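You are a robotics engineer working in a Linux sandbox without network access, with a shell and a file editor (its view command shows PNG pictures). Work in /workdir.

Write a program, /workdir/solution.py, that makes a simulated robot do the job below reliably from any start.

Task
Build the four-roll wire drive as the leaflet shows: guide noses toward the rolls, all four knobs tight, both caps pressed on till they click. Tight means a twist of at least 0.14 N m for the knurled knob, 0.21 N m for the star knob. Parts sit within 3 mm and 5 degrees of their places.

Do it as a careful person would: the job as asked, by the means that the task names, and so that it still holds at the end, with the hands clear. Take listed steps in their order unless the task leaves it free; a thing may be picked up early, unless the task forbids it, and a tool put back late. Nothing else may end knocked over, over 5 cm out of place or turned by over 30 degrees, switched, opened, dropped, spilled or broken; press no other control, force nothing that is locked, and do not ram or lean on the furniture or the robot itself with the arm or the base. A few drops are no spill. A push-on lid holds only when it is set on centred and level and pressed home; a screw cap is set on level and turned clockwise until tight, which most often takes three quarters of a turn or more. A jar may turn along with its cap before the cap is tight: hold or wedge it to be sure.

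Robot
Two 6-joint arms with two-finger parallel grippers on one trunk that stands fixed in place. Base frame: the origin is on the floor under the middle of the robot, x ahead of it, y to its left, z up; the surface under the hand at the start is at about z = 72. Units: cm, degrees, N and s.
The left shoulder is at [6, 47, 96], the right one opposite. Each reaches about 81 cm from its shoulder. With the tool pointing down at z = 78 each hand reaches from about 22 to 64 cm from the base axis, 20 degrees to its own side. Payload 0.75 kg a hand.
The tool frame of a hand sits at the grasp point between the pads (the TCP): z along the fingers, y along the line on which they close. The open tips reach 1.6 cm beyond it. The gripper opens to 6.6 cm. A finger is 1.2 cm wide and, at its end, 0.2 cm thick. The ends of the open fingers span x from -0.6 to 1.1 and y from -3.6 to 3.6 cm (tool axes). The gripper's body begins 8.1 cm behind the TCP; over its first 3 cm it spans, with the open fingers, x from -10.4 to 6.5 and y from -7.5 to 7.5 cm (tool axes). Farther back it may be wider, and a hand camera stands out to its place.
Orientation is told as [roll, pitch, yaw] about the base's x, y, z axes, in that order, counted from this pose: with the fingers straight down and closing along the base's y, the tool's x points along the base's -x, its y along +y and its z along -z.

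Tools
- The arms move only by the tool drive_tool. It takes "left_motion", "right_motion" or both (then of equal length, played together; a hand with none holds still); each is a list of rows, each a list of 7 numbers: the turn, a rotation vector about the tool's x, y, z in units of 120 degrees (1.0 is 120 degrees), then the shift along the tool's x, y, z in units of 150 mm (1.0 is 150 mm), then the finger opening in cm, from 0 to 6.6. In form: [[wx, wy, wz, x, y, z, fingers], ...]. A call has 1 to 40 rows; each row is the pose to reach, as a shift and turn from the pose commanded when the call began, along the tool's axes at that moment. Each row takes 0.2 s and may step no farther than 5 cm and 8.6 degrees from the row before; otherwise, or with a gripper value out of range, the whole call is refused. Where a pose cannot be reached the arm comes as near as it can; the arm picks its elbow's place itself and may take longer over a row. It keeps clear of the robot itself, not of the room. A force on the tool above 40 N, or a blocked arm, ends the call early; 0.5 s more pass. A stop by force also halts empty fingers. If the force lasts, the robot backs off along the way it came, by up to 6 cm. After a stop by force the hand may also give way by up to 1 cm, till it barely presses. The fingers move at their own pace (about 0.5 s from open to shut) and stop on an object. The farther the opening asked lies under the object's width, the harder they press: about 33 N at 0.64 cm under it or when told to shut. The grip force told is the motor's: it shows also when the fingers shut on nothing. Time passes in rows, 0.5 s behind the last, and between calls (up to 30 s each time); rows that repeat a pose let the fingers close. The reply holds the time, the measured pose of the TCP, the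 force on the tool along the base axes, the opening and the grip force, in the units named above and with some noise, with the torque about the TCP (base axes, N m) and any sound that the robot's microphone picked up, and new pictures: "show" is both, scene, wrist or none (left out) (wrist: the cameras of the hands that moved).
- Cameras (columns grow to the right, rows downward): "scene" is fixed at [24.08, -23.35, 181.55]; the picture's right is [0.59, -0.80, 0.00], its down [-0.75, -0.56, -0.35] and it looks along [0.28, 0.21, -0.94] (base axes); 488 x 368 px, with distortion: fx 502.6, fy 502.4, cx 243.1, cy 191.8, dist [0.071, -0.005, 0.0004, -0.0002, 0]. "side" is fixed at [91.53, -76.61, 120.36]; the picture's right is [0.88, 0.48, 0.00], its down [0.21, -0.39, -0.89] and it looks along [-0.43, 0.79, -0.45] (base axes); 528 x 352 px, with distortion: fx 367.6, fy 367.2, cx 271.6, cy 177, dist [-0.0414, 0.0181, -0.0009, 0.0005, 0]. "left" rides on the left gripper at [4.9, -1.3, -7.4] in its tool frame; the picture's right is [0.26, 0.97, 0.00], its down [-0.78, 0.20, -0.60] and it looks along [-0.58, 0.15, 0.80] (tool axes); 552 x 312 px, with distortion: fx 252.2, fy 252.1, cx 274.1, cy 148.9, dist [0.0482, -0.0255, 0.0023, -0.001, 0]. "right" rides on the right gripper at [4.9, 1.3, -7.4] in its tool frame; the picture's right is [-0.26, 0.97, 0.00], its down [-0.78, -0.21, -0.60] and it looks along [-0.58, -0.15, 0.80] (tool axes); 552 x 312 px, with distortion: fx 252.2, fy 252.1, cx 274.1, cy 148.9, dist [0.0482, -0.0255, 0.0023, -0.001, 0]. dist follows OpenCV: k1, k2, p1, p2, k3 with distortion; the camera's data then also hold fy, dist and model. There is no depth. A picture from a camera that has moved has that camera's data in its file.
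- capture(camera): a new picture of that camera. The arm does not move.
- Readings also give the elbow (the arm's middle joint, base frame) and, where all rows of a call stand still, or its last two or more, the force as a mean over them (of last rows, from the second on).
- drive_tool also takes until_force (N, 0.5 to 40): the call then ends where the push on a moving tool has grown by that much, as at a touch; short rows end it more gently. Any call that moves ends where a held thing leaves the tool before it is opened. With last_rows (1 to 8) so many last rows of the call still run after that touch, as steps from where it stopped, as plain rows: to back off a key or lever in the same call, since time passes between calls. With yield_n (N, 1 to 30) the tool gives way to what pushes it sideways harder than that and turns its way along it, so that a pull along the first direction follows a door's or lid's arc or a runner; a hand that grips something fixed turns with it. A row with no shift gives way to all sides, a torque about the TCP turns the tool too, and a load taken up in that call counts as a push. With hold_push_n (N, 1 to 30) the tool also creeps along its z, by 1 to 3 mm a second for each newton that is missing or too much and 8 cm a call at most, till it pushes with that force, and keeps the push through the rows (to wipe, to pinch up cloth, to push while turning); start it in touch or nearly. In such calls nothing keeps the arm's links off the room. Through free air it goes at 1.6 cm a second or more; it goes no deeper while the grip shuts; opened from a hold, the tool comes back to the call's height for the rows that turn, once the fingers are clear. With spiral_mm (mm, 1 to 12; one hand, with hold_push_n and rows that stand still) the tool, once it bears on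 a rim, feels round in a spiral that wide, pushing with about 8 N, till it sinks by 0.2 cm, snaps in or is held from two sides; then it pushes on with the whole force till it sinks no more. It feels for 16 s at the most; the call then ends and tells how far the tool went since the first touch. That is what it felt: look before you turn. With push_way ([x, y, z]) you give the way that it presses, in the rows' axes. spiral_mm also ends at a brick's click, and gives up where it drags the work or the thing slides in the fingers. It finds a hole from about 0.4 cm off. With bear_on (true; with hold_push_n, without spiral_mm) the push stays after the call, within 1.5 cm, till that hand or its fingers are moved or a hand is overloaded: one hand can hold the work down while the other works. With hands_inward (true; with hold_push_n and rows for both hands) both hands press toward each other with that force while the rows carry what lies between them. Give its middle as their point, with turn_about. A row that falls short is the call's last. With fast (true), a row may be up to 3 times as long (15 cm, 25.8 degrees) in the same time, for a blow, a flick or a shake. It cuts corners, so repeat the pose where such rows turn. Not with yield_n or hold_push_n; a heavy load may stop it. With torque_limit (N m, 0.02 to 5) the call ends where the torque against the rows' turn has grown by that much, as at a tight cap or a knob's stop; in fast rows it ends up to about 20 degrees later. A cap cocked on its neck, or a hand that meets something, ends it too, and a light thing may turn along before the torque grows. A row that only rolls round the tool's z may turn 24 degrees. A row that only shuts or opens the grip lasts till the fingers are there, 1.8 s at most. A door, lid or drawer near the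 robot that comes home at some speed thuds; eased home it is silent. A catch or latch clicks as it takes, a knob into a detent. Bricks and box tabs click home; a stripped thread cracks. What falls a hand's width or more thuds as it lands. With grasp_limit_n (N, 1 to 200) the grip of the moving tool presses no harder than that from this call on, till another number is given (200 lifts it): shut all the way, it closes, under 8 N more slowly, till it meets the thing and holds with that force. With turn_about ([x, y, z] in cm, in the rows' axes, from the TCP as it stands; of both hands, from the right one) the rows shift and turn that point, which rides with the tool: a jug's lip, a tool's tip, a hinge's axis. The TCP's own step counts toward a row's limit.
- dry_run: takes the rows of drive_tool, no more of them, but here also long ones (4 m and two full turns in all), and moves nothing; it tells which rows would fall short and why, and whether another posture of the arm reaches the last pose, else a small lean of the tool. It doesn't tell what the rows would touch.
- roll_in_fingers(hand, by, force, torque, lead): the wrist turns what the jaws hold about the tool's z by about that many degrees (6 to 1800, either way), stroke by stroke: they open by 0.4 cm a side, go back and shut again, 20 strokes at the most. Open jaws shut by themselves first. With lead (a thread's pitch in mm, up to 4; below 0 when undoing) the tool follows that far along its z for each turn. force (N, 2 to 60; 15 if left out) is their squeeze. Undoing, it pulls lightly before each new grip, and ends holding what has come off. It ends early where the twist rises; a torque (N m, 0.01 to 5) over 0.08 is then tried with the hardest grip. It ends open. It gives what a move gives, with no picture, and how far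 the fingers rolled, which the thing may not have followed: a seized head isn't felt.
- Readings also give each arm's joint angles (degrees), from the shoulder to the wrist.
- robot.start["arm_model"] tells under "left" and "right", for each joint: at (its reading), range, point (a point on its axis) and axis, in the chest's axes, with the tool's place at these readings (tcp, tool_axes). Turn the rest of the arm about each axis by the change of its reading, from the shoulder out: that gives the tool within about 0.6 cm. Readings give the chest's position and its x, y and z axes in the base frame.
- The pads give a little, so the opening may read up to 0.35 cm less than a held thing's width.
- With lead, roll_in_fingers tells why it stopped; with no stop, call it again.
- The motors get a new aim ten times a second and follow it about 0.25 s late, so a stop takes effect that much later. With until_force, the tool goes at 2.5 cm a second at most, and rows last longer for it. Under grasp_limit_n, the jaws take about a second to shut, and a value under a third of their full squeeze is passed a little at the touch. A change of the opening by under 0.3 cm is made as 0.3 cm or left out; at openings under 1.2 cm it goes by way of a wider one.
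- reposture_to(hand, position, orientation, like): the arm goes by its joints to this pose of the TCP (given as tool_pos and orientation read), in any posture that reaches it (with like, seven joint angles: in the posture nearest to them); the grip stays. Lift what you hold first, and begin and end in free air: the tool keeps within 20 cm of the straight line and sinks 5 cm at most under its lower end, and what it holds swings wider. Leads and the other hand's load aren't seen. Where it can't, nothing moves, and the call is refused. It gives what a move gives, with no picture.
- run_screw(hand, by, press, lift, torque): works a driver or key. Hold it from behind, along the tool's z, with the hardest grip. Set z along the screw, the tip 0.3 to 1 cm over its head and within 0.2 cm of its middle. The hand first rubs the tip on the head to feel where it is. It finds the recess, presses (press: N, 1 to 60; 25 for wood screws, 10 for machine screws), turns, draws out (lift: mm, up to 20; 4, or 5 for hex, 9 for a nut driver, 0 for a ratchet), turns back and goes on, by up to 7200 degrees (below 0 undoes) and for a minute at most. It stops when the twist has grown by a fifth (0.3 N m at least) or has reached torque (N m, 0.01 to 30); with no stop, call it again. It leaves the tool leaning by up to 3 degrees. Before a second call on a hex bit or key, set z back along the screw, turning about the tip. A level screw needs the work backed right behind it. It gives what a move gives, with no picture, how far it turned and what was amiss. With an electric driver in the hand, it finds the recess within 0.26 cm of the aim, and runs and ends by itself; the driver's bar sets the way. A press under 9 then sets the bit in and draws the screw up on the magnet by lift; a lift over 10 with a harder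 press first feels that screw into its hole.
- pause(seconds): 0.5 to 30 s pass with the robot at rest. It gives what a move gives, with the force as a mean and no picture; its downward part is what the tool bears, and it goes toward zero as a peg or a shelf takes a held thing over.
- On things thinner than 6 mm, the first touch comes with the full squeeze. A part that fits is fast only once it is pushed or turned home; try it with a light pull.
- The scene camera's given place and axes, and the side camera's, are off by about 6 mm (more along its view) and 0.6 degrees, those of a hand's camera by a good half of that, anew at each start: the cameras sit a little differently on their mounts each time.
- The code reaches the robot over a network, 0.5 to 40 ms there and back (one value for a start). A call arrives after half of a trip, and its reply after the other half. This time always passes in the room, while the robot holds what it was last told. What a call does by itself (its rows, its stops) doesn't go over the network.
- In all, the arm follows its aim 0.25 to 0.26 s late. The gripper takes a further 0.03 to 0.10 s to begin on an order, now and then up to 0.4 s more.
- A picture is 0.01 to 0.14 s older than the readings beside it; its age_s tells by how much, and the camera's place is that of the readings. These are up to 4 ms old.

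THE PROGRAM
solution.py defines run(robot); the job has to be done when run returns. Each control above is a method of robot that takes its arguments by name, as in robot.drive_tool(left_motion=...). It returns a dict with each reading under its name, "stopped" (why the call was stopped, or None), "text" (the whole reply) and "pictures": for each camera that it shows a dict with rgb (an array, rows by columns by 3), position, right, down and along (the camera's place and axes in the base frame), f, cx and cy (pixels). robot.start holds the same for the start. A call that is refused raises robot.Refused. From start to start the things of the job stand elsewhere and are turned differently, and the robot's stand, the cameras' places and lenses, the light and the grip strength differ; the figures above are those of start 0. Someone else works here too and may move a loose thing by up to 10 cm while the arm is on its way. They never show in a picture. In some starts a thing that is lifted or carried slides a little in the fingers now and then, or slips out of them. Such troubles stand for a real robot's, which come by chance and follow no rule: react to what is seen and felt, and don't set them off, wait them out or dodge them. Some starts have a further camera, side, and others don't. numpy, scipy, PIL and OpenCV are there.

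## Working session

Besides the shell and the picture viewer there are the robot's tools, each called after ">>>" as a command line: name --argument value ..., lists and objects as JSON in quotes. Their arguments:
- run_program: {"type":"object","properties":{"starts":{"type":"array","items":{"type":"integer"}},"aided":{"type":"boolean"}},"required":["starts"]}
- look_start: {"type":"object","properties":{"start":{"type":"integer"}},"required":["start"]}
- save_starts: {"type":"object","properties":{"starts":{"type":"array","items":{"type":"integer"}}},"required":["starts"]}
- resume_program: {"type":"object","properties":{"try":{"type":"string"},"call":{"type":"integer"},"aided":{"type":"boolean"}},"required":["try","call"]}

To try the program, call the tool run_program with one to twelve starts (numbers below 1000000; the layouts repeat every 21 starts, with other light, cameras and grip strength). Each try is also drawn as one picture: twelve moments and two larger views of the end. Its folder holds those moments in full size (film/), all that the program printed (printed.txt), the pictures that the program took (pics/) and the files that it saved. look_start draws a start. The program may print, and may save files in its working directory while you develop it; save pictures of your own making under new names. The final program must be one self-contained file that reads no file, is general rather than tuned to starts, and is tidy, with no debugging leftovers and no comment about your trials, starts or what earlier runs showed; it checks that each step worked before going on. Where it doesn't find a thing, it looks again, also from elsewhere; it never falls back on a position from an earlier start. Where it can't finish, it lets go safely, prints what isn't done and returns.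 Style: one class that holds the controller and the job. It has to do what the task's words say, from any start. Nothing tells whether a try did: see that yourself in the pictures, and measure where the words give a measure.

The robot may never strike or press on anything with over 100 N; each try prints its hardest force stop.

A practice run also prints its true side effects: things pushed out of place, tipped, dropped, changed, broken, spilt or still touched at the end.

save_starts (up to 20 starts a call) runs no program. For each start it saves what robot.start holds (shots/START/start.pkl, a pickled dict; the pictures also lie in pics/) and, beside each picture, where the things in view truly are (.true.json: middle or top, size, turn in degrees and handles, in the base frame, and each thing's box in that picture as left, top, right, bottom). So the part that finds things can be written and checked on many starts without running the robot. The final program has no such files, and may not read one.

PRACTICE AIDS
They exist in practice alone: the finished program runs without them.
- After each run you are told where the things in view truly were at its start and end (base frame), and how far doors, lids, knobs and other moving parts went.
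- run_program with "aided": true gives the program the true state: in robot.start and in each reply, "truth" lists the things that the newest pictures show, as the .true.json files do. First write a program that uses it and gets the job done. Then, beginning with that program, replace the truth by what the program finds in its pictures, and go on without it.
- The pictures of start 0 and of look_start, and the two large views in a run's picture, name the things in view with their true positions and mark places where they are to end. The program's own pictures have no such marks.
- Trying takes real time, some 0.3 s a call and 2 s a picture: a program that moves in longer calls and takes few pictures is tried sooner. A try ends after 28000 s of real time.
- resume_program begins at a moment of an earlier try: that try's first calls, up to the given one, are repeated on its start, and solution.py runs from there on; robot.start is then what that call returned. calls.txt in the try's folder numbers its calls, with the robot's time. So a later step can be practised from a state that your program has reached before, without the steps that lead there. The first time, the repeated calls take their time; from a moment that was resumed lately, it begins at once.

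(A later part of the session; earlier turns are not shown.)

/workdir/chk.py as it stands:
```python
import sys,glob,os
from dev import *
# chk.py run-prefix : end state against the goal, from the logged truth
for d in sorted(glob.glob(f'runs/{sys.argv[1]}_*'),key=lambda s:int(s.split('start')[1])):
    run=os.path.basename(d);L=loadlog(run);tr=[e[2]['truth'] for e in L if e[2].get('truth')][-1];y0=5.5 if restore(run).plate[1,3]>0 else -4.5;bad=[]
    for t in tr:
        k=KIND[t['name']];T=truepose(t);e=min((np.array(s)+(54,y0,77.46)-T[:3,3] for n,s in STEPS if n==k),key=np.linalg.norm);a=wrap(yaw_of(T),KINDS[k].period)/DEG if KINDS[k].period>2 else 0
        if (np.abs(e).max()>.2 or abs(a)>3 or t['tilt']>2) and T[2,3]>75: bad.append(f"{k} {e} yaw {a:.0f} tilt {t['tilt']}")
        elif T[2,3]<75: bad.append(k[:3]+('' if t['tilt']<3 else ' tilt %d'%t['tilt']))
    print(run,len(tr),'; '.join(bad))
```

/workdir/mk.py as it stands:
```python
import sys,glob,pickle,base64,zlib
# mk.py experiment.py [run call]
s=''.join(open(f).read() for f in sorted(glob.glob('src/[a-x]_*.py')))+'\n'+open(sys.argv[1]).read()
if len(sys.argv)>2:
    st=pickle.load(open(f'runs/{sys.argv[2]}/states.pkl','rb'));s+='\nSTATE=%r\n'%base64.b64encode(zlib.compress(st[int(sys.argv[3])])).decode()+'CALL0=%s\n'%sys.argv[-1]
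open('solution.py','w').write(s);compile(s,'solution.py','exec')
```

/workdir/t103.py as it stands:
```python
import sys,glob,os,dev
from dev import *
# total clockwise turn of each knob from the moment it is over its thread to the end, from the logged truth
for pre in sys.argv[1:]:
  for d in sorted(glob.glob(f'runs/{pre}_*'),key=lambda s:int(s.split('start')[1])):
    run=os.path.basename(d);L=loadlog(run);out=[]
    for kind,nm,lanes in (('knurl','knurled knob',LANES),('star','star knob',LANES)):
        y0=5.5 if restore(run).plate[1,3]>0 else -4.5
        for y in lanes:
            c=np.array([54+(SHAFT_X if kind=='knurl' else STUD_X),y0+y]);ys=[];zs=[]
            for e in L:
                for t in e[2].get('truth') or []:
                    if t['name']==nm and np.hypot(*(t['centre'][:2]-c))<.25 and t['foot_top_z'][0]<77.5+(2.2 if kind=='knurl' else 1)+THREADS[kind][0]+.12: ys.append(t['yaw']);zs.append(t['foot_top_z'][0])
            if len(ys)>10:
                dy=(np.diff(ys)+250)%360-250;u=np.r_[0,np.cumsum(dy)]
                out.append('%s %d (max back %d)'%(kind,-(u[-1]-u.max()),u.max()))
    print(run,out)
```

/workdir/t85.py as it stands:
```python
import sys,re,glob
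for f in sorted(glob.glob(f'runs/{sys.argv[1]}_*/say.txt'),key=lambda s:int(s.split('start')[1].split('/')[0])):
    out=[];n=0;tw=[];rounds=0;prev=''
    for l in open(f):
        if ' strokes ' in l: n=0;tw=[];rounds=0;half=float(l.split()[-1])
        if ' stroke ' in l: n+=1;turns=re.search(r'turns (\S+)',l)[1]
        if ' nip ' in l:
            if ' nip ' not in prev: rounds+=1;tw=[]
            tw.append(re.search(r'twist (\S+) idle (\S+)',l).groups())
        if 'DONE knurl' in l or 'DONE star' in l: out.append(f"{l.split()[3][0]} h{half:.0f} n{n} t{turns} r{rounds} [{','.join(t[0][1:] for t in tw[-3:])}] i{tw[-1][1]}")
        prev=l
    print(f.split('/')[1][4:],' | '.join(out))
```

>>> resume_program --try "033_start66" --call 397 --aided true

```text
start 66: the program ran to its end; ended at 1440 s after 99 calls; force stops 0; side effects: none; picture: runs/035_start66/film.png
truly, at the start (base frame, cm): motor pinion middle [33.6, 13.1, 72.5], turned -66.0 degrees; inlet wire guide middle [49.9, 37.9, 73.3], turned -117.0 degrees; middle wire guide middle [42.7, 24.8, 73.3], turned -73.0 degrees; outlet wire guide middle [73.0, 36.4, 73.3], turned -86.0 degrees; drive gear middle [51.5, 19.4, 72.5], turned -76.0 degrees; drive roll middle [37.4, 23.6, 72.6], turned -124.0 degrees; pressure arm middle [49.4, -10.5, 73.5], turned -99.0 degrees; pressure roll middle [38.6, -8.6, 72.6], turned -89.0 degrees; drive gear middle [59.7, 20.1, 72.5], turned -68.0 degrees; drive roll middle [51.6, 29.0, 72.6], turned -82.0 degrees; pressure arm middle [60.6, -11.2, 73.5], turned -82.0 degrees; pressure roll middle [55.2, -19.1, 72.6], turned -105.0 degrees; knurled knob middle [65.1, 33.2, 72.7], turned -121.0 degrees; star knob middle [64.1, -18.9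, 73.0], turned -79.0 degrees; axle cap middle [62.8, -24.5, 72.7], turned -103.0 degrees; knurled knob middle [46.4, 45.1, 72.7], turned -95.0 degrees
truly, at the end (base frame, cm): motor pinion middle [50.2, 5.5, 78.0], turned -30.0 degrees; inlet wire guide middle [54.0, 12.9, 78.8], turned -89.0 degrees; middle wire guide middle [54.0, 5.5, 78.8], turned -90.0 degrees; outlet wire guide middle [54.0, -1.9, 78.8], turned -90.0 degrees; drive gear middle [52.0, 9.1, 78.0], turned -95.0 degrees; drive roll middle [52.0, 1.9, 79.1], turned 11.0 degrees; pressure arm middle [59.5, 1.9, 79.0], turned -90.0 degrees; pressure roll middle [38.6, -8.6, 72.6], turned -89.0 degrees; drive gear middle [52.0, 1.9, 78.0], turned -106.0 degrees; drive roll middle [51.9, 9.1, 79.1], turned -140.0 degrees; pressure arm middle [59.5, 9.1, 79.0], turned -90.0 degrees; pressure roll middle [55.2, -19.1, 72.6], turned -105.0 degrees; knurled knob middle [52.0, 1.9, 80.5], turned -144.0 degrees; star knob middle [64.1, -18.9, 73.0], turned -79.0 degrees; axle cap middle [62.8, -24.5, 72.7], turned -103.0 degrees; knurled knob middle [52.0, 9.1, 80.5], turned -161.0 degrees
== mark 496 end t 1440.0
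```

```bash
cd /workdir; cut -c1-130 runs/035_start66/say.txt | grep -v -E " plate | h [0-9-]|hover"; python mk.py full.py; python lint.py
```

```text
[399 1224s] first 0.92 86 0.95 [-0.04  0.00 -0.07  0.00  0.00  0.16]
[399 1224s] plan arm right relay  1.03 1.06
[400 1226s] second 0.93 147 [ 0.03  0.00 -0.05  0.00  0.00  0.01]
[404 1233s] down miss [-0.16 -0.06  0.00]
[405 1234s] width 0.89 27.8 [-0.19 -0.05 -0.05]
[405 1234s] seat merit 0.99
[412 1250s] release 3.54 [-0.04 -0.03  0.08]
[416 1267s] first 0.88 76 0.79 [-0.08  0.00 -0.14  0.00  0.00 -0.67]
[416 1267s] plan arm left   1.03 1.03
[417 1270s] second 0.86 169 [-0.00  0.00  0.02  0.00  0.00  0.21]
[420 1275s] down miss [-0.09  0.36 -0.10]
[421 1276s] width 0.89 26.7 [-0.00  0.27 -0.12]
[421 1276s] seat merit 0.98
[425 1292s] hold 0.87 147 [ 0.00  0.03  0.00  0.77  0.33 -0.56] [1.28 0.05 2.56]
[439 1308s] hold 0.7 109 [-0.01 -0.02 -0.04  0.46 -0.39 -0.51] [1.28 0.04 2.57]
[439 1308s] wide 0.76 112 [-0.02  0.01 -0.02  1.28 -0.14 -0.63]
[439 1308s] home True [ 0.05  0.02 -0.02  0.17 -0.38 -0.18]
[439 1308s] seated 0 [ 0.05  0.02 -0.02  0.17 -0.38 -0.18] [('inlet w', [54.0, 12.9, 78.8], -89.0, 0), ('pressur', [59.5, 9.1, 79.
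[441 1312s] release 1.74 [ 0.07 -0.03  0.03]
[444 1314s] confirm False 0.92 145 [ 0.05  0.01 -0.03  0.00  0.00 -0.22] [('inlet w', [54.0, 12.9, 78.8], -89.0, 0), ('pressur', [
[446 1323s] guide 0 middle 0.89 43
[446 1323s] guide 0 inlet 0.79 59
[446 1323s] guide 0 outlet 0.93 27
[446 1323s] DONE arm 1323.1
[446 1323s] RESULT True
[449 1339s] first 0.96 99 0.75 [ 0.05 -0.05 -0.05  0.00  0.00  0.23]
[449 1339s] plan arm right relay  0.78 1.04
[450 1342s] second 0.91 169 [ 0.00  0.00  0.02  0.00  0.00 -0.10]
[452 1345s] down miss [-0.19 -0.15 -0.15]
[453 1346s] width 0.89 27.4 [-0.16 -0.12 -0.16]
[453 1346s] seat merit 1.00
[459 1362s] release 3.54 [0.04 0.04 0.03]
[462 1375s] first 0.88 90 0.84 [-0.23  0.05 -0.15  0.00  0.00  1.62]
[462 1375s] plan arm left   0.78 0.78
[463 1379s] second 0.9 191 [ 0.00  0.02  0.05  0.00  0.00 -0.09]
[467 1386s] down miss [0.12 0.05 0.06]
[468 1387s] width 0.85 27.1 [0.14 0.04 0.06]
[468 1387s] seat merit 0.91
[472 1402s] hold 0.92 157 [ 0.04 -0.00 -0.06  0.66 -0.18  3.23] [1.65 0.10 2.57]
[485 1417s] hold 0.86 111 [-0.06 -0.03  0.01 -0.46 -0.09 -0.18] [1.63 0.07 2.58]
[485 1417s] home True [-0.01 -0.01  0.00 -0.73 -0.30 -0.10]
[485 1417s] seated 0 [-0.01 -0.01  0.00 -0.73 -0.30 -0.10] [('middle ', [54.0, 5.5, 78.8], -90.0, 0), ('pressur', [59.5, 1.9, 79.0
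[487 1419s] release 1.7 [ 0.02  0.09 -0.07]
[490 1421s] confirm False 0.89 137 [ 0.01 -0.02 -0.04  0.00  0.00  0.19] [('middle ', [54.0, 5.5, 78.8], -90.0, 0), ('pressur', [5
[492 1430s] guide 0 middle 0.67 43
[492 1430s] guide 0 inlet 0.80 59
[492 1430s] guide 0 outlet 0.86 27
[493 1433s] guide -45 middle 0.83 33
[493 1433s] DONE arm 1433.0
[493 1433s] RESULT True
undefined TAP in say
unused ['__init__', 'truepose', 'run']
```

>>> run_program --starts '[76,77,78,79,80,81,82,83,84,85,86,87]' --aided true

```text
start 76: the program ran to its end; ended at 2826 s after 940 calls; force stops 0; side effects: none; picture: runs/036_start76/film.png
truly, at the start (base frame, cm): motor pinion middle [36.5, 9.4, 72.5], turned -120.0 degrees; inlet wire guide middle [57.3, 18.7, 73.3], turned -120.0 degrees; middle wire guide middle [69.1, 26.6, 73.3], turned -83.0 degrees; outlet wire guide middle [54.5, 33.0, 73.3], turned -69.0 degrees; drive gear middle [53.1, 10.0, 72.5], turned -87.0 degrees; drive roll middle [45.5, 12.0, 72.6], turned -74.0 degrees; pressure arm middle [50.1, -25.9, 73.5], turned -81.0 degrees; pressure roll middle [39.1, -24.3, 72.6], turned -101.0 degrees; drive gear middle [62.7, 11.4, 72.5], turned -87.0 degrees; drive roll middle [45.9, 23.1, 72.6], turned -57.0 degrees; pressure arm middle [58.1, -20.1, 73.5], turned -98.0 degrees; pressure roll middle [43.2, -15.0, 72.6], turned -74.0 degrees; knurled knob middle [62.0, 20.8, 72.7], turned -96.0 degrees; star knob middle [63.1, -29.3, 73.0], turned -88.0 degrees; axle cap middle [62.9, -36.9, 72.7], turned -72.0 degrees; knurled knob middle [65.1, 37.6, 72.7], turned -109.0 degrees
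truly, at the end (base frame, cm): motor pinion middle [50.2, -4.5, 78.0], turned -150.0 degrees; inlet wire guide middle [54.0, 2.9, 78.8], turned -90.0 degrees; middle wire guide middle [54.0, -4.5, 78.8], turned -90.0 degrees; outlet wire guide middle [54.0, -11.8, 78.8], turned -90.0 degrees; drive gear middle [52.0, -8.0, 78.0], turned -57.0 degrees; drive roll middle [52.0, -0.9, 79.1], turned 39.0 degrees; pressure arm middle [59.5, -8.1, 79.0], turned -90.0 degrees; pressure roll middle [56.1, -0.8, 79.1], turned -17.0 degrees; drive gear middle [51.9, -0.9, 78.0], turned -120.0 degrees; drive roll middle [52.0, -8.1, 79.1], turned -74.0 degrees; pressure arm middle [59.5, -0.9, 79.0], turned -90.0 degrees; pressure roll middle [56.1, -8.1, 79.1], turned -81.0 degrees; knurled knob middle [52.0, -0.9, 80.5], turned -116.0 degrees; star knob middle [62.8, -8.1, 79.5], turned -66.0 degrees; axle cap middle [56.0, -8.1, 80.5], turned -47.0 degrees; knurled knob middle [52.0, -8.1, 80.5], turned -92.0 degrees
The wire drive is built.
== mark 940 end t 2825.6

start 77: the program ran to its end; ended at 2895 s after 1023 calls; force stops 0; side effects: none; picture: runs/036_start77/film.png
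truly, at the start (base frame, cm): motor pinion middle [39.1, 2.4, 72.5], turned -117.0 degrees; inlet wire guide middle [64.1, 29.3, 73.3], turned -101.0 degrees; middle wire guide middle [57.6, 29.5, 73.3], turned -109.0 degrees; outlet wire guide middle [73.4, 29.3, 73.3], turned -82.0 degrees; drive gear middle [47.2, 12.1, 72.5], turned -113.0 degrees; drive roll middle [45.2, 23.5, 72.6], turned -87.0 degrees; pressure arm middle [40.9, -13.2, 73.5], turned -115.0 degrees; pressure roll middle [44.6, -31.0, 72.6], turned -76.0 degrees; drive gear middle [63.7, 14.8, 72.5], turned -75.0 degrees; drive roll middle [55.9, 20.1, 72.6], turned -87.0 degrees; pressure arm middle [64.2, -17.3, 73.5], turned -90.0 degrees; pressure roll middle [53.5, -29.4, 72.6], turned -111.0 degrees; knurled knob middle [54.9, 12.1, 72.7], turned -86.0 degrees; star knob middle [71.5, -27.9, 73.0], turned -88.0 degrees; axle cap middle [45.3, -22.4, 72.7], turned -82.0 degrees; knurled knob middle [60.0, 25.3, 72.7], turned -82.0 degrees
truly, at the end (base frame, cm): motor pinion middle [50.2, -4.5, 78.0], turned -150.0 degrees; inlet wire guide middle [54.0, 2.9, 78.8], turned -89.0 degrees; middle wire guide middle [54.0, -4.5, 78.8], turned -90.0 degrees; outlet wire guide middle [54.0, -11.9, 78.8], turned -90.0 degrees; drive gear middle [52.0, -8.1, 78.0], turned -96.0 degrees; drive roll middle [51.9, -0.9, 79.1], turned 136.0 degrees; pressure arm middle [59.5, -8.1, 79.0], turned -91.0 degrees; pressure roll middle [56.0, -8.0, 79.1], turned 5.0 degrees; drive gear middle [52.0, -0.9, 78.0], turned -150.0 degrees; drive roll middle [52.0, -8.1, 79.1], turned -158.0 degrees; pressure arm middle [59.5, -0.9, 79.0], turned -90.0 degrees; pressure roll middle [56.0, -0.8,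 79.1], turned -8.0 degrees; knurled knob middle [52.0, -8.1, 80.5], turned -43.0 degrees; star knob middle [62.8, -8.1, 79.5], turned -99.0 degrees; axle cap middle [56.0, -8.0, 80.5], turned 21.0 degrees; knurled knob middle [52.0, -0.9, 80.5], turned -107.0 degrees
drive roll: it is not seen between the fingers
drive roll: it is not where it was seen
The wire drive is built.
== mark 1023 end t 2895.0

start 78: the program ran to its end; ended at 2996 s after 1026 calls; force stops 0; side effects: none; picture: runs/036_start78/film.png
truly, at the start (base frame, cm): motor pinion middle [42.8, 14.2, 72.5], turned -55.0 degrees; inlet wire guide middle [41.6, 33.7, 73.3], turned -96.0 degrees; middle wire guide middle [49.1, 32.8, 73.3], turned -80.0 degrees; outlet wire guide middle [54.6, 42.5, 73.3], turned -95.0 degrees; drive gear middle [54.0, 19.2, 72.5], turned -79.0 degrees; drive roll middle [41.8, 26.4, 72.6], turned -68.0 degrees; pressure arm middle [48.9, -9.5, 73.5], turned -64.0 degrees; pressure roll middle [39.6, -17.5, 72.6], turned -93.0 degrees; drive gear middle [61.8, 20.1, 72.5], turned -101.0 degrees; drive roll middle [55.0, 31.1, 72.6], turned -104.0 degrees; pressure arm middle [67.8, -11.6, 73.5], turned -85.0 degrees; pressure roll middle [51.0, -19.8, 72.6], turned -92.0 degrees; knurled knob middle [62.5, 31.9, 72.7], turned -93.0 degrees; star knob middle [65.5, -18.4, 73.0], turned -76.0 degrees; axle cap middle [44.4, -22.6, 72.7], turned -70.0 degrees; knurled knob middle [49.1, 48.1, 72.7], turned -116.0 degrees
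truly, at the end (base frame, cm): motor pinion middle [50.2, 5.5, 78.0], turned -30.0 degrees; inlet wire guide middle [54.0, 12.8, 78.8], turned -89.0 degrees; middle wire guide middle [54.0, 5.5, 78.8], turned -90.0 degrees; outlet wire guide middle [54.0, -1.8, 78.8], turned -90.0 degrees; drive gear middle [52.0, 9.1, 78.0], turned -80.0 degrees; drive roll middle [52.0, 1.9, 79.1], turned -15.0 degrees; pressure arm middle [59.5, 9.1, 79.0], turned -91.0 degrees; pressure roll middle [56.1, 9.2, 79.1], turned -19.0 degrees; drive gear middle [51.9, 1.9, 78.0], turned -146.0 degrees; drive roll middle [52.0, 9.1, 79.1], turned -165.0 degrees; pressure arm middle [59.5, 1.9, 79.0], turned -91.0 degrees; pressure roll middle [56.0, 1.9, 79.1], turned -25.0 degrees; knurled knob middle [52.0, 1.9, 80.5], turned -121.0 degrees; star knob middle [62.8, 9.1, 79.5], turned -177.0 degrees; axle cap middle [56.1, 9.2, 80.5], turned -26.0 degrees; knurled knob middle [52.0, 9.1, 80.5], turned -161.0 degrees
drive gear: it is not seen between the fingers
drive gear: it is not where it was seen
The wire drive is built.
== mark 1026 end t 2996.1

start 79: the program ran to its end; ended at 3129 s after 1054 calls; force stops 0; side effects: none; picture: runs/036_start79/film.png
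truly, at the start (base frame, cm): motor pinion middle [38.9, 7.0, 72.5], turned -121.0 degrees; inlet wire guide middle [40.1, 23.1, 73.3], turned -124.0 degrees; middle wire guide middle [53.0, 23.6, 73.3], turned -90.0 degrees; outlet wire guide middle [63.8, 26.2, 73.3], turned -122.0 degrees; drive gear middle [53.7, 15.7, 72.5], turned -97.0 degrees; drive roll middle [47.4, 9.2, 72.6], turned -73.0 degrees; pressure arm middle [47.3, -18.8, 73.5], turned -99.0 degrees; pressure roll middle [48.4, -28.1, 72.6], turned -117.0 degrees; drive gear middle [62.2, 14.9, 72.5], turned -87.0 degrees; drive roll middle [47.4, 16.1, 72.6], turned -101.0 degrees; pressure arm middle [60.8, -19.8, 73.5], turned -96.0 degrees; pressure roll middle [56.3, -29.1, 72.6], turned -103.0 degrees; knurled knob middle [65.9, 21.2, 72.7], turned -74.0 degrees; star knob middle [62.3, -28.3, 73.0], turned -103.0 degrees; axle cap middle [41.9, -36.2, 72.7], turned -60.0 degrees; knurled knob middle [48.4, 35.0, 72.7], turned -108.0 degrees
truly, at the end (base frame, cm): motor pinion middle [50.2, -4.5, 78.0], turned -149.0 degrees; inlet wire guide middle [54.0, 2.9, 78.8], turned -90.0 degrees; middle wire guide middle [54.0, -4.5, 78.8], turned 90.0 degrees; outlet wire guide middle [54.0, -11.9, 78.8], turned -90.0 degrees; drive gear middle [52.0, -8.1, 78.0], turned -76.0 degrees; drive roll middle [52.0, -8.1, 79.1], turned -126.0 degrees; pressure arm middle [59.5, -0.9, 79.0], turned -89.0 degrees; pressure roll middle [56.0, -1.0, 79.1], turned -19.0 degrees; drive gear middle [51.9, -0.9, 78.0], turned -129.0 degrees; drive roll middle [51.9, -0.9, 79.1], turned 159.0 degrees; pressure arm middle [59.5, -8.1, 79.0], turned -90.0 degrees; pressure roll middle [56.0, -8.2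, 79.1], turned -35.0 degrees; knurled knob middle [52.0, -8.1, 80.5], turned -146.0 degrees; star knob middle [62.8, -0.9, 79.5], turned -167.0 degrees; axle cap middle [56.0, -8.1, 80.5], turned -143.0 degrees; knurled knob middle [52.0, -0.9, 80.5], turned 129.0 degrees
outlet guide: it slipped out of the fingers
drive roll: it slipped out of the fingers
drive roll: it slipped out of the fingers
pressure roll: it slipped out of the fingers
The wire drive is built.
== mark 1054 end t 3129.1

start 80: the program ran to its end; ended at 3085 s after 1038 calls; force stops 0; side effects: none; picture: runs/036_start80/film.png
truly, at the start (base frame, cm): motor pinion middle [44.1, 13.0, 72.5], turned -87.0 degrees; inlet wire guide middle [46.4, 18.8, 73.3], turned -88.0 degrees; middle wire guide middle [45.1, 27.4, 73.3], turned -98.0 degrees; outlet wire guide middle [61.3, 28.4, 73.3], turned -66.0 degrees; drive gear middle [43.2, 1.1, 72.5], turned -111.0 degrees; drive roll middle [41.7, 19.5, 72.6], turned -86.0 degrees; pressure arm middle [49.1, -19.8, 73.5], turned -120.0 degrees; pressure roll middle [38.9, -22.3, 72.6], turned -115.0 degrees; drive gear middle [57.0, 12.1, 72.5], turned -88.0 degrees; drive roll middle [55.3, 19.0, 72.6], turned -93.0 degrees; pressure arm middle [60.1, -18.4, 73.5], turned -87.0 degrees; pressure roll middle [56.0, -27.8, 72.6], turned -119.0 degrees; knurled knob middle [63.1, 18.8, 72.7], turned -123.0 degrees; star knob middle [64.4, -24.2, 73.0], turned -91.0 degrees; axle cap middle [47.0, -28.9, 72.7], turned -86.0 degrees; knurled knob middle [51.7, 35.1, 72.7], turned -60.0 degrees
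truly, at the end (base frame, cm): motor pinion middle [50.2, -4.5, 78.0], turned -152.0 degrees; inlet wire guide middle [54.0, 2.9, 78.8], turned -90.0 degrees; middle wire guide middle [54.0, -4.5, 78.8], turned -90.0 degrees; outlet wire guide middle [54.0, -11.8, 78.8], turned -90.0 degrees; drive gear middle [51.9, -0.9, 78.0], turned 161.0 degrees; drive roll middle [51.9, -0.9, 79.1], turned 161.0 degrees; pressure arm middle [59.5, -8.1, 79.0], turned -91.0 degrees; pressure roll middle [56.0, -0.9, 79.1], turned 124.0 degrees; drive gear middle [52.0, -8.1, 78.0], turned -114.0 degrees; drive roll middle [52.0, -8.1, 79.1], turned -82.0 degrees; pressure arm middle [59.5, -0.9, 79.0], turned -90.0 degrees; pressure roll middle [56.0, -8.1, 79.1], turned 128.0 degrees; knurled knob middle [52.0, -0.9, 80.5], turned -143.0 degrees; star knob middle [62.8, -8.1, 79.5], turned -130.0 degrees; axle cap middle [56.0, -8.0, 80.5], turned -151.0 degrees; knurled knob middle [52.0, -8.1, 80.5], turned 165.0 degrees
The wire drive is built.
== mark 1038 end t 3084.8

start 81: the program ran to its end; ended at 2710 s after 870 calls; force stops 0; side effects: none; picture: runs/036_start81/film.png
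truly, at the start (base frame, cm): motor pinion middle [34.8, 2.4, 72.5], turned -94.0 degrees; inlet wire guide middle [37.6, 19.4, 73.3], turned -85.0 degrees; middle wire guide middle [51.4, 22.5, 73.3], turned -78.0 degrees; outlet wire guide middle [55.8, 22.3, 73.3], turned -124.0 degrees; drive gear middle [53.3, 14.9, 72.5], turned -82.0 degrees; drive roll middle [40.7, 11.4, 72.6], turned -108.0 degrees; pressure arm middle [36.7, -13.5, 73.5], turned -110.0 degrees; pressure roll middle [48.5, -28.7, 72.6], turned -92.0 degrees; drive gear middle [60.7, 13.4, 72.5], turned -89.0 degrees; drive roll middle [47.1, 9.2, 72.6], turned -96.0 degrees; pressure arm middle [62.1, -20.4, 73.5], turned -91.0 degrees; pressure roll middle [55.4, -29.0, 72.6], turned -82.0 degrees; knurled knob middle [61.6, 25.3, 72.7], turned -87.0 degrees; star knob middle [71.1, -19.3, 73.0], turned -117.0 degrees; axle cap middle [44.7, -35.2, 72.7], turned -119.0 degrees; knurled knob middle [57.3, 32.2, 72.7], turned -73.0 degrees
truly, at the end (base frame, cm): motor pinion middle [50.2, -4.5, 78.0], turned -150.0 degrees; inlet wire guide middle [54.0, 2.9, 78.8], turned -90.0 degrees; middle wire guide middle [54.0, -4.5, 78.8], turned 90.0 degrees; outlet wire guide middle [54.0, -11.8, 78.8], turned -90.0 degrees; drive gear middle [51.9, -8.1, 78.0], turned -85.0 degrees; drive roll middle [52.0, -0.9, 79.1], turned -26.0 degrees; pressure arm middle [59.5, -8.1, 79.0], turned -89.0 degrees; pressure roll middle [56.0, -8.2, 79.1], turned -20.0 degrees; drive gear middle [51.9, -0.9, 78.0], turned -170.0 degrees; drive roll middle [52.0, -8.1, 79.1], turned -129.0 degrees; pressure arm middle [59.5, -0.9, 79.0], turned -89.0 degrees; pressure roll middle [56.0, -0.9, 79.1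], turned 13.0 degrees; knurled knob middle [52.0, -0.9, 80.5], turned -108.0 degrees; star knob middle [62.8, -8.1, 79.5], turned -153.0 degrees; axle cap middle [56.0, -8.2, 80.5], turned 153.0 degrees; knurled knob middle [52.0, -8.1, 80.5], turned 165.0 degrees
The wire drive is built.
== mark 870 end t 2709.6

start 82: the program ran to its end; ended at 2661 s after 849 calls; force stops 0; side effects: none; picture: runs/036_start82/film.png
truly, at the start (base frame, cm): motor pinion middle [42.2, 9.0, 72.5], turned -81.0 degrees; inlet wire guide middle [44.1, 19.9, 73.3], turned -107.0 degrees; middle wire guide middle [59.1, 32.2, 73.3], turned -112.0 degrees; outlet wire guide middle [68.5, 17.8, 73.3], turned -73.0 degrees; drive gear middle [50.9, 14.1, 72.5], turned -104.0 degrees; drive roll middle [35.3, 7.9, 72.6], turned -125.0 degrees; pressure arm middle [44.6, -19.0, 73.5], turned -81.0 degrees; pressure roll middle [40.1, -26.0, 72.6], turned -64.0 degrees; drive gear middle [62.1, 12.3, 72.5], turned -85.0 degrees; drive roll middle [56.7, 21.7, 72.6], turned -88.0 degrees; pressure arm middle [59.2, -20.4, 73.5], turned -82.0 degrees; pressure roll middle [48.8, -27.6, 72.6], turned -99.0 degrees; knurled knob middle [63.9, 18.2, 72.7], turned -72.0 degrees; star knob middle [54.9, -26.6, 73.0], turned -90.0 degrees; axle cap middle [47.3, -36.7, 72.7], turned -108.0 degrees; knurled knob middle [62.3, 25.3, 72.7], turned -97.0 degrees
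truly, at the end (base frame, cm): motor pinion middle [50.2, -4.5, 78.0], turned -149.0 degrees; inlet wire guide middle [54.0, 2.8, 78.8], turned -90.0 degrees; middle wire guide middle [54.0, -4.5, 78.8], turned 90.0 degrees; outlet wire guide middle [54.0, -11.9, 78.8], turned -89.0 degrees; drive gear middle [52.0, -8.1, 78.0], turned -108.0 degrees; drive roll middle [51.9, -0.9, 79.1], turned -75.0 degrees; pressure arm middle [59.5, -8.1, 79.0], turned -90.0 degrees; pressure roll middle [56.0, -8.1, 79.1], turned -2.0 degrees; drive gear middle [52.0, -0.9, 78.0], turned -125.0 degrees; drive roll middle [52.0, -8.1, 79.1], turned -100.0 degrees; pressure arm middle [59.5, -0.9, 79.0], turned -91.0 degrees; pressure roll middle [56.0, -0.8, 79.1], turned -3.0 degrees; knurled knob middle [52.0, -8.1, 80.5], turned -131.0 degrees; star knob middle [62.8, -0.9, 79.5], turned 176.0 degrees; axle cap middle [56.0, -0.8, 80.5], turned 28.0 degrees; knurled knob middle [52.0, -0.9, 80.5], turned -114.0 degrees
drive roll: it is not where it was seen
The wire drive is built.
== mark 849 end t 2661.4

start 83: the program ran to its end; ended at 2914 s after 958 calls; force stops 0; side effects: none; picture: runs/036_start83/film.png
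truly, at the start (base frame, cm): motor pinion middle [34.1, 4.6, 72.5], turned -86.0 degrees; inlet wire guide middle [43.8, 25.4, 73.3], turned -78.0 degrees; middle wire guide middle [51.3, 28.3, 73.3], turned -53.0 degrees; outlet wire guide middle [54.5, 19.3, 73.3], turned -57.0 degrees; drive gear middle [43.8, 9.2, 72.5], turned -93.0 degrees; drive roll middle [36.1, 10.6, 72.6], turned -82.0 degrees; pressure arm middle [49.4, -18.9, 73.5], turned -94.0 degrees; pressure roll middle [36.7, -24.0, 72.6], turned -65.0 degrees; drive gear middle [55.5, 11.2, 72.5], turned -126.0 degrees; drive roll middle [47.5, 18.4, 72.6], turned -56.0 degrees; pressure arm middle [69.3, -19.8, 73.5], turned -84.0 degrees; pressure roll middle [53.3, -28.6, 72.6], turned -63.0 degrees; knurled knob middle [59.2, 21.6, 72.7], turned -71.0 degrees; star knob middle [68.7, -29.8, 73.0], turned -64.0 degrees; axle cap middle [59.0, -28.2, 72.7], turned -125.0 degrees; knurled knob middle [55.4, 32.7, 72.7], turned -103.0 degrees
truly, at the end (base frame, cm): motor pinion middle [50.2, -4.5, 78.0], turned -151.0 degrees; inlet wire guide middle [54.0, 2.9, 78.8], turned -92.0 degrees; middle wire guide middle [54.0, -4.5, 78.8], turned -91.0 degrees; outlet wire guide middle [54.0, -11.8, 78.8], turned -90.0 degrees; drive gear middle [52.0, -8.1, 78.0], turned -26.0 degrees; drive roll middle [52.0, -0.9, 79.1], turned -57.0 degrees; pressure arm middle [59.5, -0.9, 79.0], turned -89.0 degrees; pressure roll middle [56.0, -8.2, 79.1], turned 159.0 degrees; drive gear middle [52.0, -0.9, 78.0], turned -158.0 degrees; drive roll middle [52.0, -8.1, 79.1], turned -31.0 degrees; pressure arm middle [59.5, -8.1, 79.0], turned -89.0 degrees; pressure roll middle [56.0, -0.9, 79.1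], turned -162.0 degrees; knurled knob middle [52.0, -0.9, 80.5], turned -97.0 degrees; star knob middle [62.8, -0.9, 79.5], turned -95.0 degrees; axle cap middle [56.0, -8.2, 80.5], turned -109.0 degrees; knurled knob middle [52.0, -8.1, 80.5], turned 126.0 degrees
outlet guide: it slipped out of the fingers
pressure arm: it slipped out of the fingers
The wire drive is built.
== mark 958 end t 2914.4

start 84: the program ran to its end; ended at 2760 s after 887 calls; force stops 0; side effects: none; picture: runs/036_start84/film.png
truly, at the start (base frame, cm): motor pinion middle [39.8, 3.7, 72.5], turned -59.0 degrees; inlet wire guide middle [39.7, 26.4, 73.3], turned -64.0 degrees; middle wire guide middle [49.6, 26.7, 73.3], turned -71.0 degrees; outlet wire guide middle [58.3, 22.8, 73.3], turned -75.0 degrees; drive gear middle [54.9, 12.2, 72.5], turned -112.0 degrees; drive roll middle [45.6, 18.9, 72.6], turned -103.0 degrees; pressure arm middle [37.0, -8.6, 73.5], turned -90.0 degrees; pressure roll middle [37.9, -17.9, 72.6], turned -85.0 degrees; drive gear middle [63.4, 14.7, 72.5], turned -85.0 degrees; drive roll middle [69.0, 21.9, 72.6], turned -77.0 degrees; pressure arm middle [50.6, -20.1, 73.5], turned -81.0 degrees; pressure roll middle [56.1, -28.7, 72.6], turned -97.0 degrees; knurled knob middle [52.4, 22.2, 72.7], turned -87.0 degrees; star knob middle [62.7, -22.3, 73.0], turned -113.0 degrees; axle cap middle [51.3, -34.3, 72.7], turned -69.0 degrees; knurled knob middle [48.2, 38.4, 72.7], turned -72.0 degrees
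truly, at the end (base frame, cm): motor pinion middle [50.2, -4.5, 78.0], turned -89.0 degrees; inlet wire guide middle [54.0, 2.8, 78.8], turned -89.0 degrees; middle wire guide middle [54.0, -4.5, 78.8], turned 90.0 degrees; outlet wire guide middle [54.0, -11.8, 78.8], turned -90.0 degrees; drive gear middle [52.0, -8.1, 78.0], turned -84.0 degrees; drive roll middle [51.9, -0.9, 79.1], turned 88.0 degrees; pressure arm middle [59.5, -8.1, 79.0], turned -90.0 degrees; pressure roll middle [56.0, -8.1, 79.1], turned -22.0 degrees; drive gear middle [52.0, -0.9, 78.0], turned -105.0 degrees; drive roll middle [52.0, -8.1, 79.1], turned 114.0 degrees; pressure arm middle [59.5, -0.9, 79.0], turned -91.0 degrees; pressure roll middle [56.1, -0.8, 79.1], turned -6.0 degrees; knurled knob middle [52.0, -0.9, 80.5], turned -10.0 degrees; star knob middle [62.8, -8.1, 79.5], turned -107.0 degrees; axle cap middle [56.0, -8.1, 80.5], turned -36.0 degrees; knurled knob middle [52.0, -8.1, 80.5], turned -10.0 degrees
The wire drive is built.
== mark 887 end t 2760.2

start 85: the program ran to its end; ended at 2920 s after 991 calls; force stops 0; side effects: none; picture: runs/036_start85/film.png
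truly, at the start (base frame, cm): motor pinion middle [41.4, 8.5, 72.5], turned -122.0 degrees; inlet wire guide middle [47.3, 25.6, 73.3], turned -117.0 degrees; middle wire guide middle [60.6, 30.2, 73.3], turned -117.0 degrees; outlet wire guide middle [66.7, 23.1, 73.3], turned -84.0 degrees; drive gear middle [49.9, 10.0, 72.5], turned -122.0 degrees; drive roll middle [43.2, 18.1, 72.6], turned -63.0 degrees; pressure arm middle [47.0, -19.7, 73.5], turned -68.0 degrees; pressure roll middle [35.5, -19.2, 72.6], turned -80.0 degrees; drive gear middle [62.7, 13.2, 72.5], turned -70.0 degrees; drive roll middle [54.3, 19.3, 72.6], turned -70.0 degrees; pressure arm middle [64.7, -21.9, 73.5], turned -74.0 degrees; pressure roll middle [44.2, -29.6, 72.6], turned -91.0 degrees; knurled knob middle [62.6, 21.3, 72.7], turned -111.0 degrees; star knob middle [55.2, -23.8, 73.0], turned -91.0 degrees; axle cap middle [58.3, -38.9, 72.7], turned -80.0 degrees; knurled knob middle [46.9, 32.0, 72.7], turned -106.0 degrees
truly, at the end (base frame, cm): motor pinion middle [50.2, -4.5, 78.0], turned -150.0 degrees; inlet wire guide middle [54.0, 2.9, 78.8], turned -89.0 degrees; middle wire guide middle [54.0, -4.5, 78.8], turned 90.0 degrees; outlet wire guide middle [54.0, -11.9, 78.8], turned -90.0 degrees; drive gear middle [52.0, -0.9, 78.0], turned -95.0 degrees; drive roll middle [52.0, -0.9, 79.1], turned 15.0 degrees; pressure arm middle [59.5, -8.1, 79.0], turned -90.0 degrees; pressure roll middle [56.0, -8.1, 79.1], turned 132.0 degrees; drive gear middle [51.9, -8.1, 78.0], turned -174.0 degrees; drive roll middle [51.9, -8.1, 79.1], turned -103.0 degrees; pressure arm middle [59.5, -0.9, 79.0], turned -90.0 degrees; pressure roll middle [56.1, -0.9,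 79.1], turned 164.0 degrees; knurled knob middle [52.0, -0.9, 80.5], turned -136.0 degrees; star knob middle [62.8, -0.9, 79.5], turned -165.0 degrees; axle cap middle [56.0, -1.0, 80.5], turned -143.0 degrees; knurled knob middle [52.0, -8.1, 80.5], turned 113.0 degrees
outlet guide: it slipped out of the fingers
drive gear: it is not seen between the fingers
drive gear: it is not where it was seen
drive gear: the grip has the wrong width
drive gear: it slipped out of the fingers
The wire drive is built.
== mark 991 end t 2919.7

start 86: the program ran to its end; ended at 2833 s after 894 calls; force stops 0; side effects: none; picture: runs/036_start86/film.png
truly, at the start (base frame, cm): motor pinion middle [35.9, 5.4, 72.5], turned -99.0 degrees; inlet wire guide middle [55.6, 19.1, 73.3], turned -59.0 degrees; middle wire guide middle [48.8, 26.0, 73.3], turned -110.0 degrees; outlet wire guide middle [51.5, 20.0, 73.3], turned -82.0 degrees; drive gear middle [55.2, 12.5, 72.5], turned -99.0 degrees; drive roll middle [35.7, 12.0, 72.6], turned -112.0 degrees; pressure arm middle [46.0, -19.8, 73.5], turned -60.0 degrees; pressure roll middle [39.9, -27.8, 72.6], turned -93.0 degrees; drive gear middle [64.1, 14.8, 72.5], turned -73.0 degrees; drive roll middle [43.8, 9.5, 72.6], turned -61.0 degrees; pressure arm middle [62.2, -22.2, 73.5], turned -81.0 degrees; pressure roll middle [46.4, -29.8, 72.6], turned -67.0 degrees; knurled knob middle [61.7, 24.5, 72.7], turned -58.0 degrees; star knob middle [60.9, -27.6, 73.0], turned -89.0 degrees; axle cap middle [40.7, -36.4, 72.7], turned -105.0 degrees; knurled knob middle [68.5, 24.7, 72.7], turned -74.0 degrees
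truly, at the end (base frame, cm): motor pinion middle [50.2, -4.5, 78.0], turned -154.0 degrees; inlet wire guide middle [54.0, 2.9, 78.8], turned -90.0 degrees; middle wire guide middle [54.0, -4.5, 78.8], turned -90.0 degrees; outlet wire guide middle [54.0, -11.8, 78.8], turned -90.0 degrees; drive gear middle [52.0, -0.9, 78.0], turned -124.0 degrees; drive roll middle [52.0, -0.9, 79.1], turned -62.0 degrees; pressure arm middle [59.5, -8.1, 79.0], turned -89.0 degrees; pressure roll middle [56.0, -8.1, 79.1], turned -27.0 degrees; drive gear middle [52.0, -8.1, 78.0], turned -146.0 degrees; drive roll middle [52.0, -8.1, 79.1], turned 36.0 degrees; pressure arm middle [59.5, -0.9, 79.0], turned -90.0 degrees; pressure roll middle [56.0, -0.9, 79.1], turned 31.0 degrees; knurled knob middle [52.0, -0.9, 80.5], turned -93.0 degrees; star knob middle [62.8, -0.9, 79.5], turned -146.0 degrees; axle cap middle [56.0, -8.1, 80.5], turned 168.0 degrees; knurled knob middle [52.0, -8.1, 80.5], turned -55.0 degrees
The wire drive is built.
== mark 894 end t 2833.1

start 87: the program ran to its end; ended at 2989 s after 978 calls; force stops 0; side effects: none; picture: runs/036_start87/film.png
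truly, at the start (base frame, cm): motor pinion middle [33.6, 13.1, 72.5], turned -66.0 degrees; inlet wire guide middle [49.9, 37.9, 73.3], turned -117.0 degrees; middle wire guide middle [42.7, 24.8, 73.3], turned -73.0 degrees; outlet wire guide middle [73.0, 36.4, 73.3], turned -86.0 degrees; drive gear middle [51.5, 19.4, 72.5], turned -76.0 degrees; drive roll middle [37.4, 23.6, 72.6], turned -124.0 degrees; pressure arm middle [49.4, -10.5, 73.5], turned -99.0 degrees; pressure roll middle [38.6, -8.6, 72.6], turned -89.0 degrees; drive gear middle [59.7, 20.1, 72.5], turned -68.0 degrees; drive roll middle [51.6, 29.0, 72.6], turned -82.0 degrees; pressure arm middle [60.6, -11.2, 73.5], turned -82.0 degrees; pressure roll middle [55.2, -19.1, 72.6], turned -105.0 degrees; knurled knob middle [65.1, 33.2, 72.7], turned -121.0 degrees; star knob middle [64.1, -18.9, 73.0], turned -79.0 degrees; axle cap middle [62.8, -24.5, 72.7], turned -103.0 degrees; knurled knob middle [46.4, 45.1, 72.7], turned -95.0 degrees
truly, at the end (base frame, cm): motor pinion middle [50.3, 5.5, 78.0], turned -30.0 degrees; inlet wire guide middle [54.0, 12.8, 78.8], turned -90.0 degrees; middle wire guide middle [54.0, 5.5, 78.8], turned -90.0 degrees; outlet wire guide middle [54.0, -1.8, 78.8], turned -90.0 degrees; drive gear middle [52.0, 9.1, 78.0], turned -76.0 degrees; drive roll middle [51.9, 1.9, 79.1], turned 10.0 degrees; pressure arm middle [59.5, 1.9, 79.0], turned -90.0 degrees; pressure roll middle [56.0, 9.1, 79.1], turned -11.0 degrees; drive gear middle [51.9, 1.9, 78.0], turned -106.0 degrees; drive roll middle [52.0, 9.1, 79.1], turned -50.0 degrees; pressure arm middle [59.5, 9.1, 79.0], turned -90.0 degrees; pressure roll middle [56.0, 1.9, 79.1], turned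 -53.0 degrees; knurled knob middle [52.0, 1.9, 80.5], turned -148.0 degrees; star knob middle [62.8, 9.1, 79.5], turned 63.0 degrees; axle cap middle [56.0, 1.9, 80.5], turned -127.0 degrees; knurled knob middle [52.0, 9.1, 80.5], turned -159.0 degrees
The wire drive is built.
== mark 978 end t 2989.1
```

```bash
cd /workdir; python chk.py 036; python t103.py 036 | tail -30; echo; grep -h " guide " runs/036_*/say.txt | grep -E "guide -?[0-9]+ " | awk '{n[$4]++} END{for(k in n) print "side",k,n[k]}'; grep -h -E "guide (80|20|-80) " runs/036_*/say.txt | head -20; grep -E "UPSET|STOPPED|Traceback|not seen clearly" runs/036_*/say.txt | grep -v -E "twist|torque|felt|spiral" | cut -c1-170 | head -30
```

```text
036_start76 16 
036_start77 16 
036_start78 16 
036_start79 16 
036_start80 16 
036_start81 16 
036_start82 16 
036_start83 16 
036_start84 16 
036_start85 16 
036_start86 16 
036_start87 16 
036_start76 ['knurl 2159 (max back 0)', 'knurl 2159 (max back 0)', 'star 2186 (max back 0)']
036_start77 ['knurl 2160 (max back 0)', 'knurl 2160 (max back 0)', 'star 2188 (max back 0)']
036_start78 ['knurl 2159 (max back 0)', 'knurl 2160 (max back 0)', 'star 2187 (max back 0)']
036_start79 ['knurl 2160 (max back 0)', 'knurl 2160 (max back 0)', 'star 2185 (max back 0)']
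036_start80 ['knurl 2160 (max back 0)', 'knurl 2161 (max back 0)', 'star 2192 (max back 0)']
036_start81 ['knurl 2159 (max back 0)', 'knurl 2161 (max back 0)', 'star 2184 (max back 0)']
036_start82 ['knurl 2160 (max back 0)', 'knurl 2160 (max back 0)', 'star 2185 (max back 0)']
036_start83 ['knurl 2174 (max back 0)', 'knurl 2161 (max back 0)', 'star 2186 (max back 0)']
036_start84 ['knurl 2160 (max back 0)', 'knurl 2161 (max back 0)', 'star 2188 (max back 0)']
036_start85 ['knurl 2161 (max back 0)', 'knurl 2160 (max back 0)', 'star 2185 (max back 0)']
036_start86 ['knurl 2160 (max back 0)', 'knurl 2157 (max back 0)', 'star 2187 (max back 0)']
036_start87 ['knurl 2159 (max back 0)', 'knurl 2161 (max back 0)', 'star 2188 (max back 0)']

side -80 3
side -45 56
side 0 612
side 45 14
[139 400s] guide -80 inlet 0.89 35
[194 549s] guide -80 inlet 0.97 35
[310 827s] guide -80 inlet 0.97 35
runs/036_start79/say.txt:[86 253s] STOPPED stopped in row 10 (left hand): the held thing left the tool; the commanded pose is now the measured one []
runs/036_start79/say.txt:[254 754s] STOPPED stopped in row 1 (right hand): the force on the tool changed by as much as was asked; the commanded pose now lies on the row's
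runs/036_start79/say.txt:[269 786s] STOPPED stopped in row 9 (left hand): the held thing left the tool; the commanded pose is now the measured one []
runs/036_start79/say.txt:[324 922s] STOPPED stopped in row 8 (right hand): the held thing left the tool; the commanded pose is now the measured one []
runs/036_start79/say.txt:[948 2873s] STOPPED stopped in row 6 (right hand): the held thing left the tool; the commanded pose is now the measured one []
runs/036_start80/say.txt:[208 572s] STOPPED stopped in row 2 (right hand): it sank and bears again, or is held from two sides; the commanded pose is now the measured one 
runs/036_start80/say.txt:[278 748s] STOPPED stopped in row 2 (right hand): it sank and bears again, or is held from two sides; the commanded pose is now the measured one 
runs/036_start80/say.txt:[526 1622s] STOPPED stopped in row 2 (right hand): the force on the tool changed by as much as was asked; the commanded pose now lies on the row'
runs/036_start80/say.txt:[528 1641s] STOPPED stopped in row 2 (right hand): the force on the tool changed by as much as was asked; the commanded pose now lies on the row'
runs/036_start80/say.txt:[542 1687s] STOPPED stopped in row 1 (right hand): the force on the tool changed by as much as was asked; the commanded pose now lies on the row'
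runs/036_start80/say.txt:[544 1706s] STOPPED stopped in row 2 (right hand): the force on the tool changed by as much as was asked; the commanded pose now lies on the row'
runs/036_start80/say.txt:[997 2954s] STOPPED stopped in row 2 (right hand): it sank and bears again, or is held from two sides; the commanded pose is now the measured one
runs/036_start80/say.txt:[1025 3054s] STOPPED stopped in row 1 (right hand): the force on the tool changed by as much as was asked; the commanded pose now lies on the row
runs/036_start80/say.txt:[1026 3055s] STOPPED stopped in row 2 (right hand): it sank and bears again, or is held from two sides; the commanded pose is now the measured on
runs/036_start82/say.txt:[197 545s] STOPPED stopped in row 1 (right hand): the force on the tool changed by as much as was asked; the commanded pose now lies on the row's
runs/036_start82/say.txt:[222 623s] STOPPED None ["right hand out of reach, approached as far as the arm can: row 6 (row 6: the arm would meet the robot's body; short by 
runs/036_start82/say.txt:[236 665s] STOPPED stopped in row 2 (right hand): it sank and bears again, or is held from two sides; the commanded pose is now the measured one 
runs/036_start83/say.txt:[98 278s] STOPPED stopped in row 7 (left hand): the held thing left the tool; the commanded pose is now the measured one []
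runs/036_start83/say.txt:[507 1561s] STOPPED stopped in row 10 (right hand): the held thing left the tool; the commanded pose is now the measured one []
runs/036_start85/say.txt:[106 304s] STOPPED stopped in row 8 (right hand): the held thing left the tool; the commanded pose is now the measured one []
runs/036_start85/say.txt:[256 709s] STOPPED stopped in row 10 (right hand): the held thing left the tool; the commanded pose is now the measured one []
runs/036_start86/say.txt:[207 551s] STOPPED stopped in row 2 (right hand): it sank and bears again, or is held from two sides; the commanded pose is now the measured one 
runs/036_start86/say.txt:[232 627s] STOPPED stopped in row 2 (right hand): it sank and bears again, or is held from two sides; the commanded pose is now the measured one 
runs/036_start86/say.txt:[259 711s] STOPPED stopped in row 2 (right hand): it sank and bears again, or is held from two sides; the commanded pose is now the measured one 
runs/036_start86/say.txt:[500 1562s] STOPPED stopped in row 1 (right hand): the force on the tool changed by as much as was asked; the commanded pose now lies on the row'
runs/036_start86/say.txt:[502 1581s] STOPPED stopped in row 1 (right hand): the force on the tool changed by as much as was asked; the commanded pose now lies on the row'
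runs/036_start86/say.txt:[844 2704s] STOPPED stopped in row 1 (right hand): the force on the tool changed by as much as was asked; the commanded pose now lies on the row'
runs/036_start86/say.txt:[846 2723s] STOPPED stopped in row 1 (right hand): the force on the tool changed by as much as was asked; the commanded pose now lies on the row'
runs/036_start87/say.txt:[838 2629s] STOPPED stopped in row 1 (left hand): the force on the tool changed by as much as was asked; the commanded pose now lies on the row's
runs/036_start87/say.txt:[840 2647s] STOPPED stopped in row 1 (left hand): the force on the tool changed by as much as was asked; the commanded pose now lies on the row's
```

```bash
cd /workdir; python t85.py 036 2>&1 | cut -c1-200 | tail -52
```

```text
start76 k h55 n20 t5.88 r1 [.11,.25,.32] i0.09 | k h55 n20 t5.88 r1 [0.14,.19,.32] i0.04 | s h18 n59 t5.84 r1 [.25,.26,.48] i0.09 | s h42 n26 t5.90 r1 [.26,.30,.37] i0.12
start77 k h55 n20 t5.95 r1 [.20,.24,.33] i0.12 | k h55 n20 t5.90 r1 [.20,.25,.33] i0.05 | s h16 n68 t5.99 r2 [.20,0.30,.23] i0.08 | s h42 n27 t5.99 r2 [.22,.24,.16] i0.12
start78 k h55 n20 t5.84 r1 [.25,.23,.27] i0.04 | k h55 n19 t5.79 r1 [.15,.19,.31] i0.09 | s h42 n26 t5.96 r1 [.28,.31,.35] i0.12 | s h16 n71 t6.29 r1 [.26,.34,.53] i0.09
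start79 k h55 n20 t5.93 r1 [.20,.21,.30] i0.10 | k h55 n19 t5.81 r1 [.24,.19,.33] i0.04 | s h14 n77 t5.95 r2 [0.21,.37,.26] i0.08 | s h38 n28 t5.91 r1 [.28,.30,.33] i0.11
start80 k h54 n20 t5.93 r1 [.23,.25,.25] i0.08 | k h55 n20 t5.90 r1 [.37,0.21,.41] i0.06 | s h12 n89 t6.02 r1 [.16,.41,.45] i0.08 | s h38 n30 t6.00 r2 [.19,.16,.22] i0.13
start81 k h55 n19 t5.80 r1 [.24,.22,.32] i0.10 | k h55 n20 t5.83 r1 [0.26,.32,.37] i0.05 | s h18 n60 t6.02 r1 [.26,.32,.60] i0.09 | s h42 n26 t5.93 r1 [.14,.27,.36] i0.11
start82 k h55 n20 t5.89 r1 [.17,.22,.34] i0.09 | k h55 n20 t5.89 r1 [0.22,.29,.39] i0.06 | s h20 n52 t5.76 r1 [0.11,.33,.34] i0.09 | s h42 n25 t5.87 r1 [.30,.26,.55] i0.10
start83 k h55 n20 t6.00 r1 [0.26,.33,.29] i0.10 | k h55 n20 t5.89 r1 [.18,.22,.29] i0.05 | s h16 n68 t6.09 r1 [.17,.37,.25] i0.08 | s h42 n26 t5.97 r1 [.27,.31,.32] i0.11
start84 k h55 n20 t5.90 r1 [.36,0.13,.45] i0.11 | k h55 n19 t5.81 r1 [.19,.24,.26] i0.06 | s h16 n67 t5.94 r1 [0.22,.44,.51] i0.09 | s h42 n25 t5.86 r1 [0.27,.42,.27] i0.12
start85 k h54 n20 t5.90 r1 [0.15,.28,.33] i0.09 | k h55 n20 t5.92 r1 [.19,.21,.29] i0.06 | s h16 n68 t6.04 r1 [0.19,.33,.44] i0.09 | s h40 n27 t5.89 r1 [.19,.40,.23] i0.09
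start86 k h55 n19 t5.82 r1 [0.13,.28,.25] i0.10 | k h55 n19 t5.79 r1 [.12,.27,.21] i0.06 | s h18 n60 t5.94 r2 [.25,.31,.42] i0.11 | s h42 n26 t5.94 r1 [.06,.24,.46] i0.11
start87 k h55 n20 t5.91 r1 [0.32,.25,.39] i0.04 | k h55 n20 t5.87 r1 [.14,.26,.35] i0.08 | s h42 n25 t5.83 r1 [0.31,.26,.37] i0.12 | s h18 n59 t5.92 r1 [.15,.22,.42] i0.08
```

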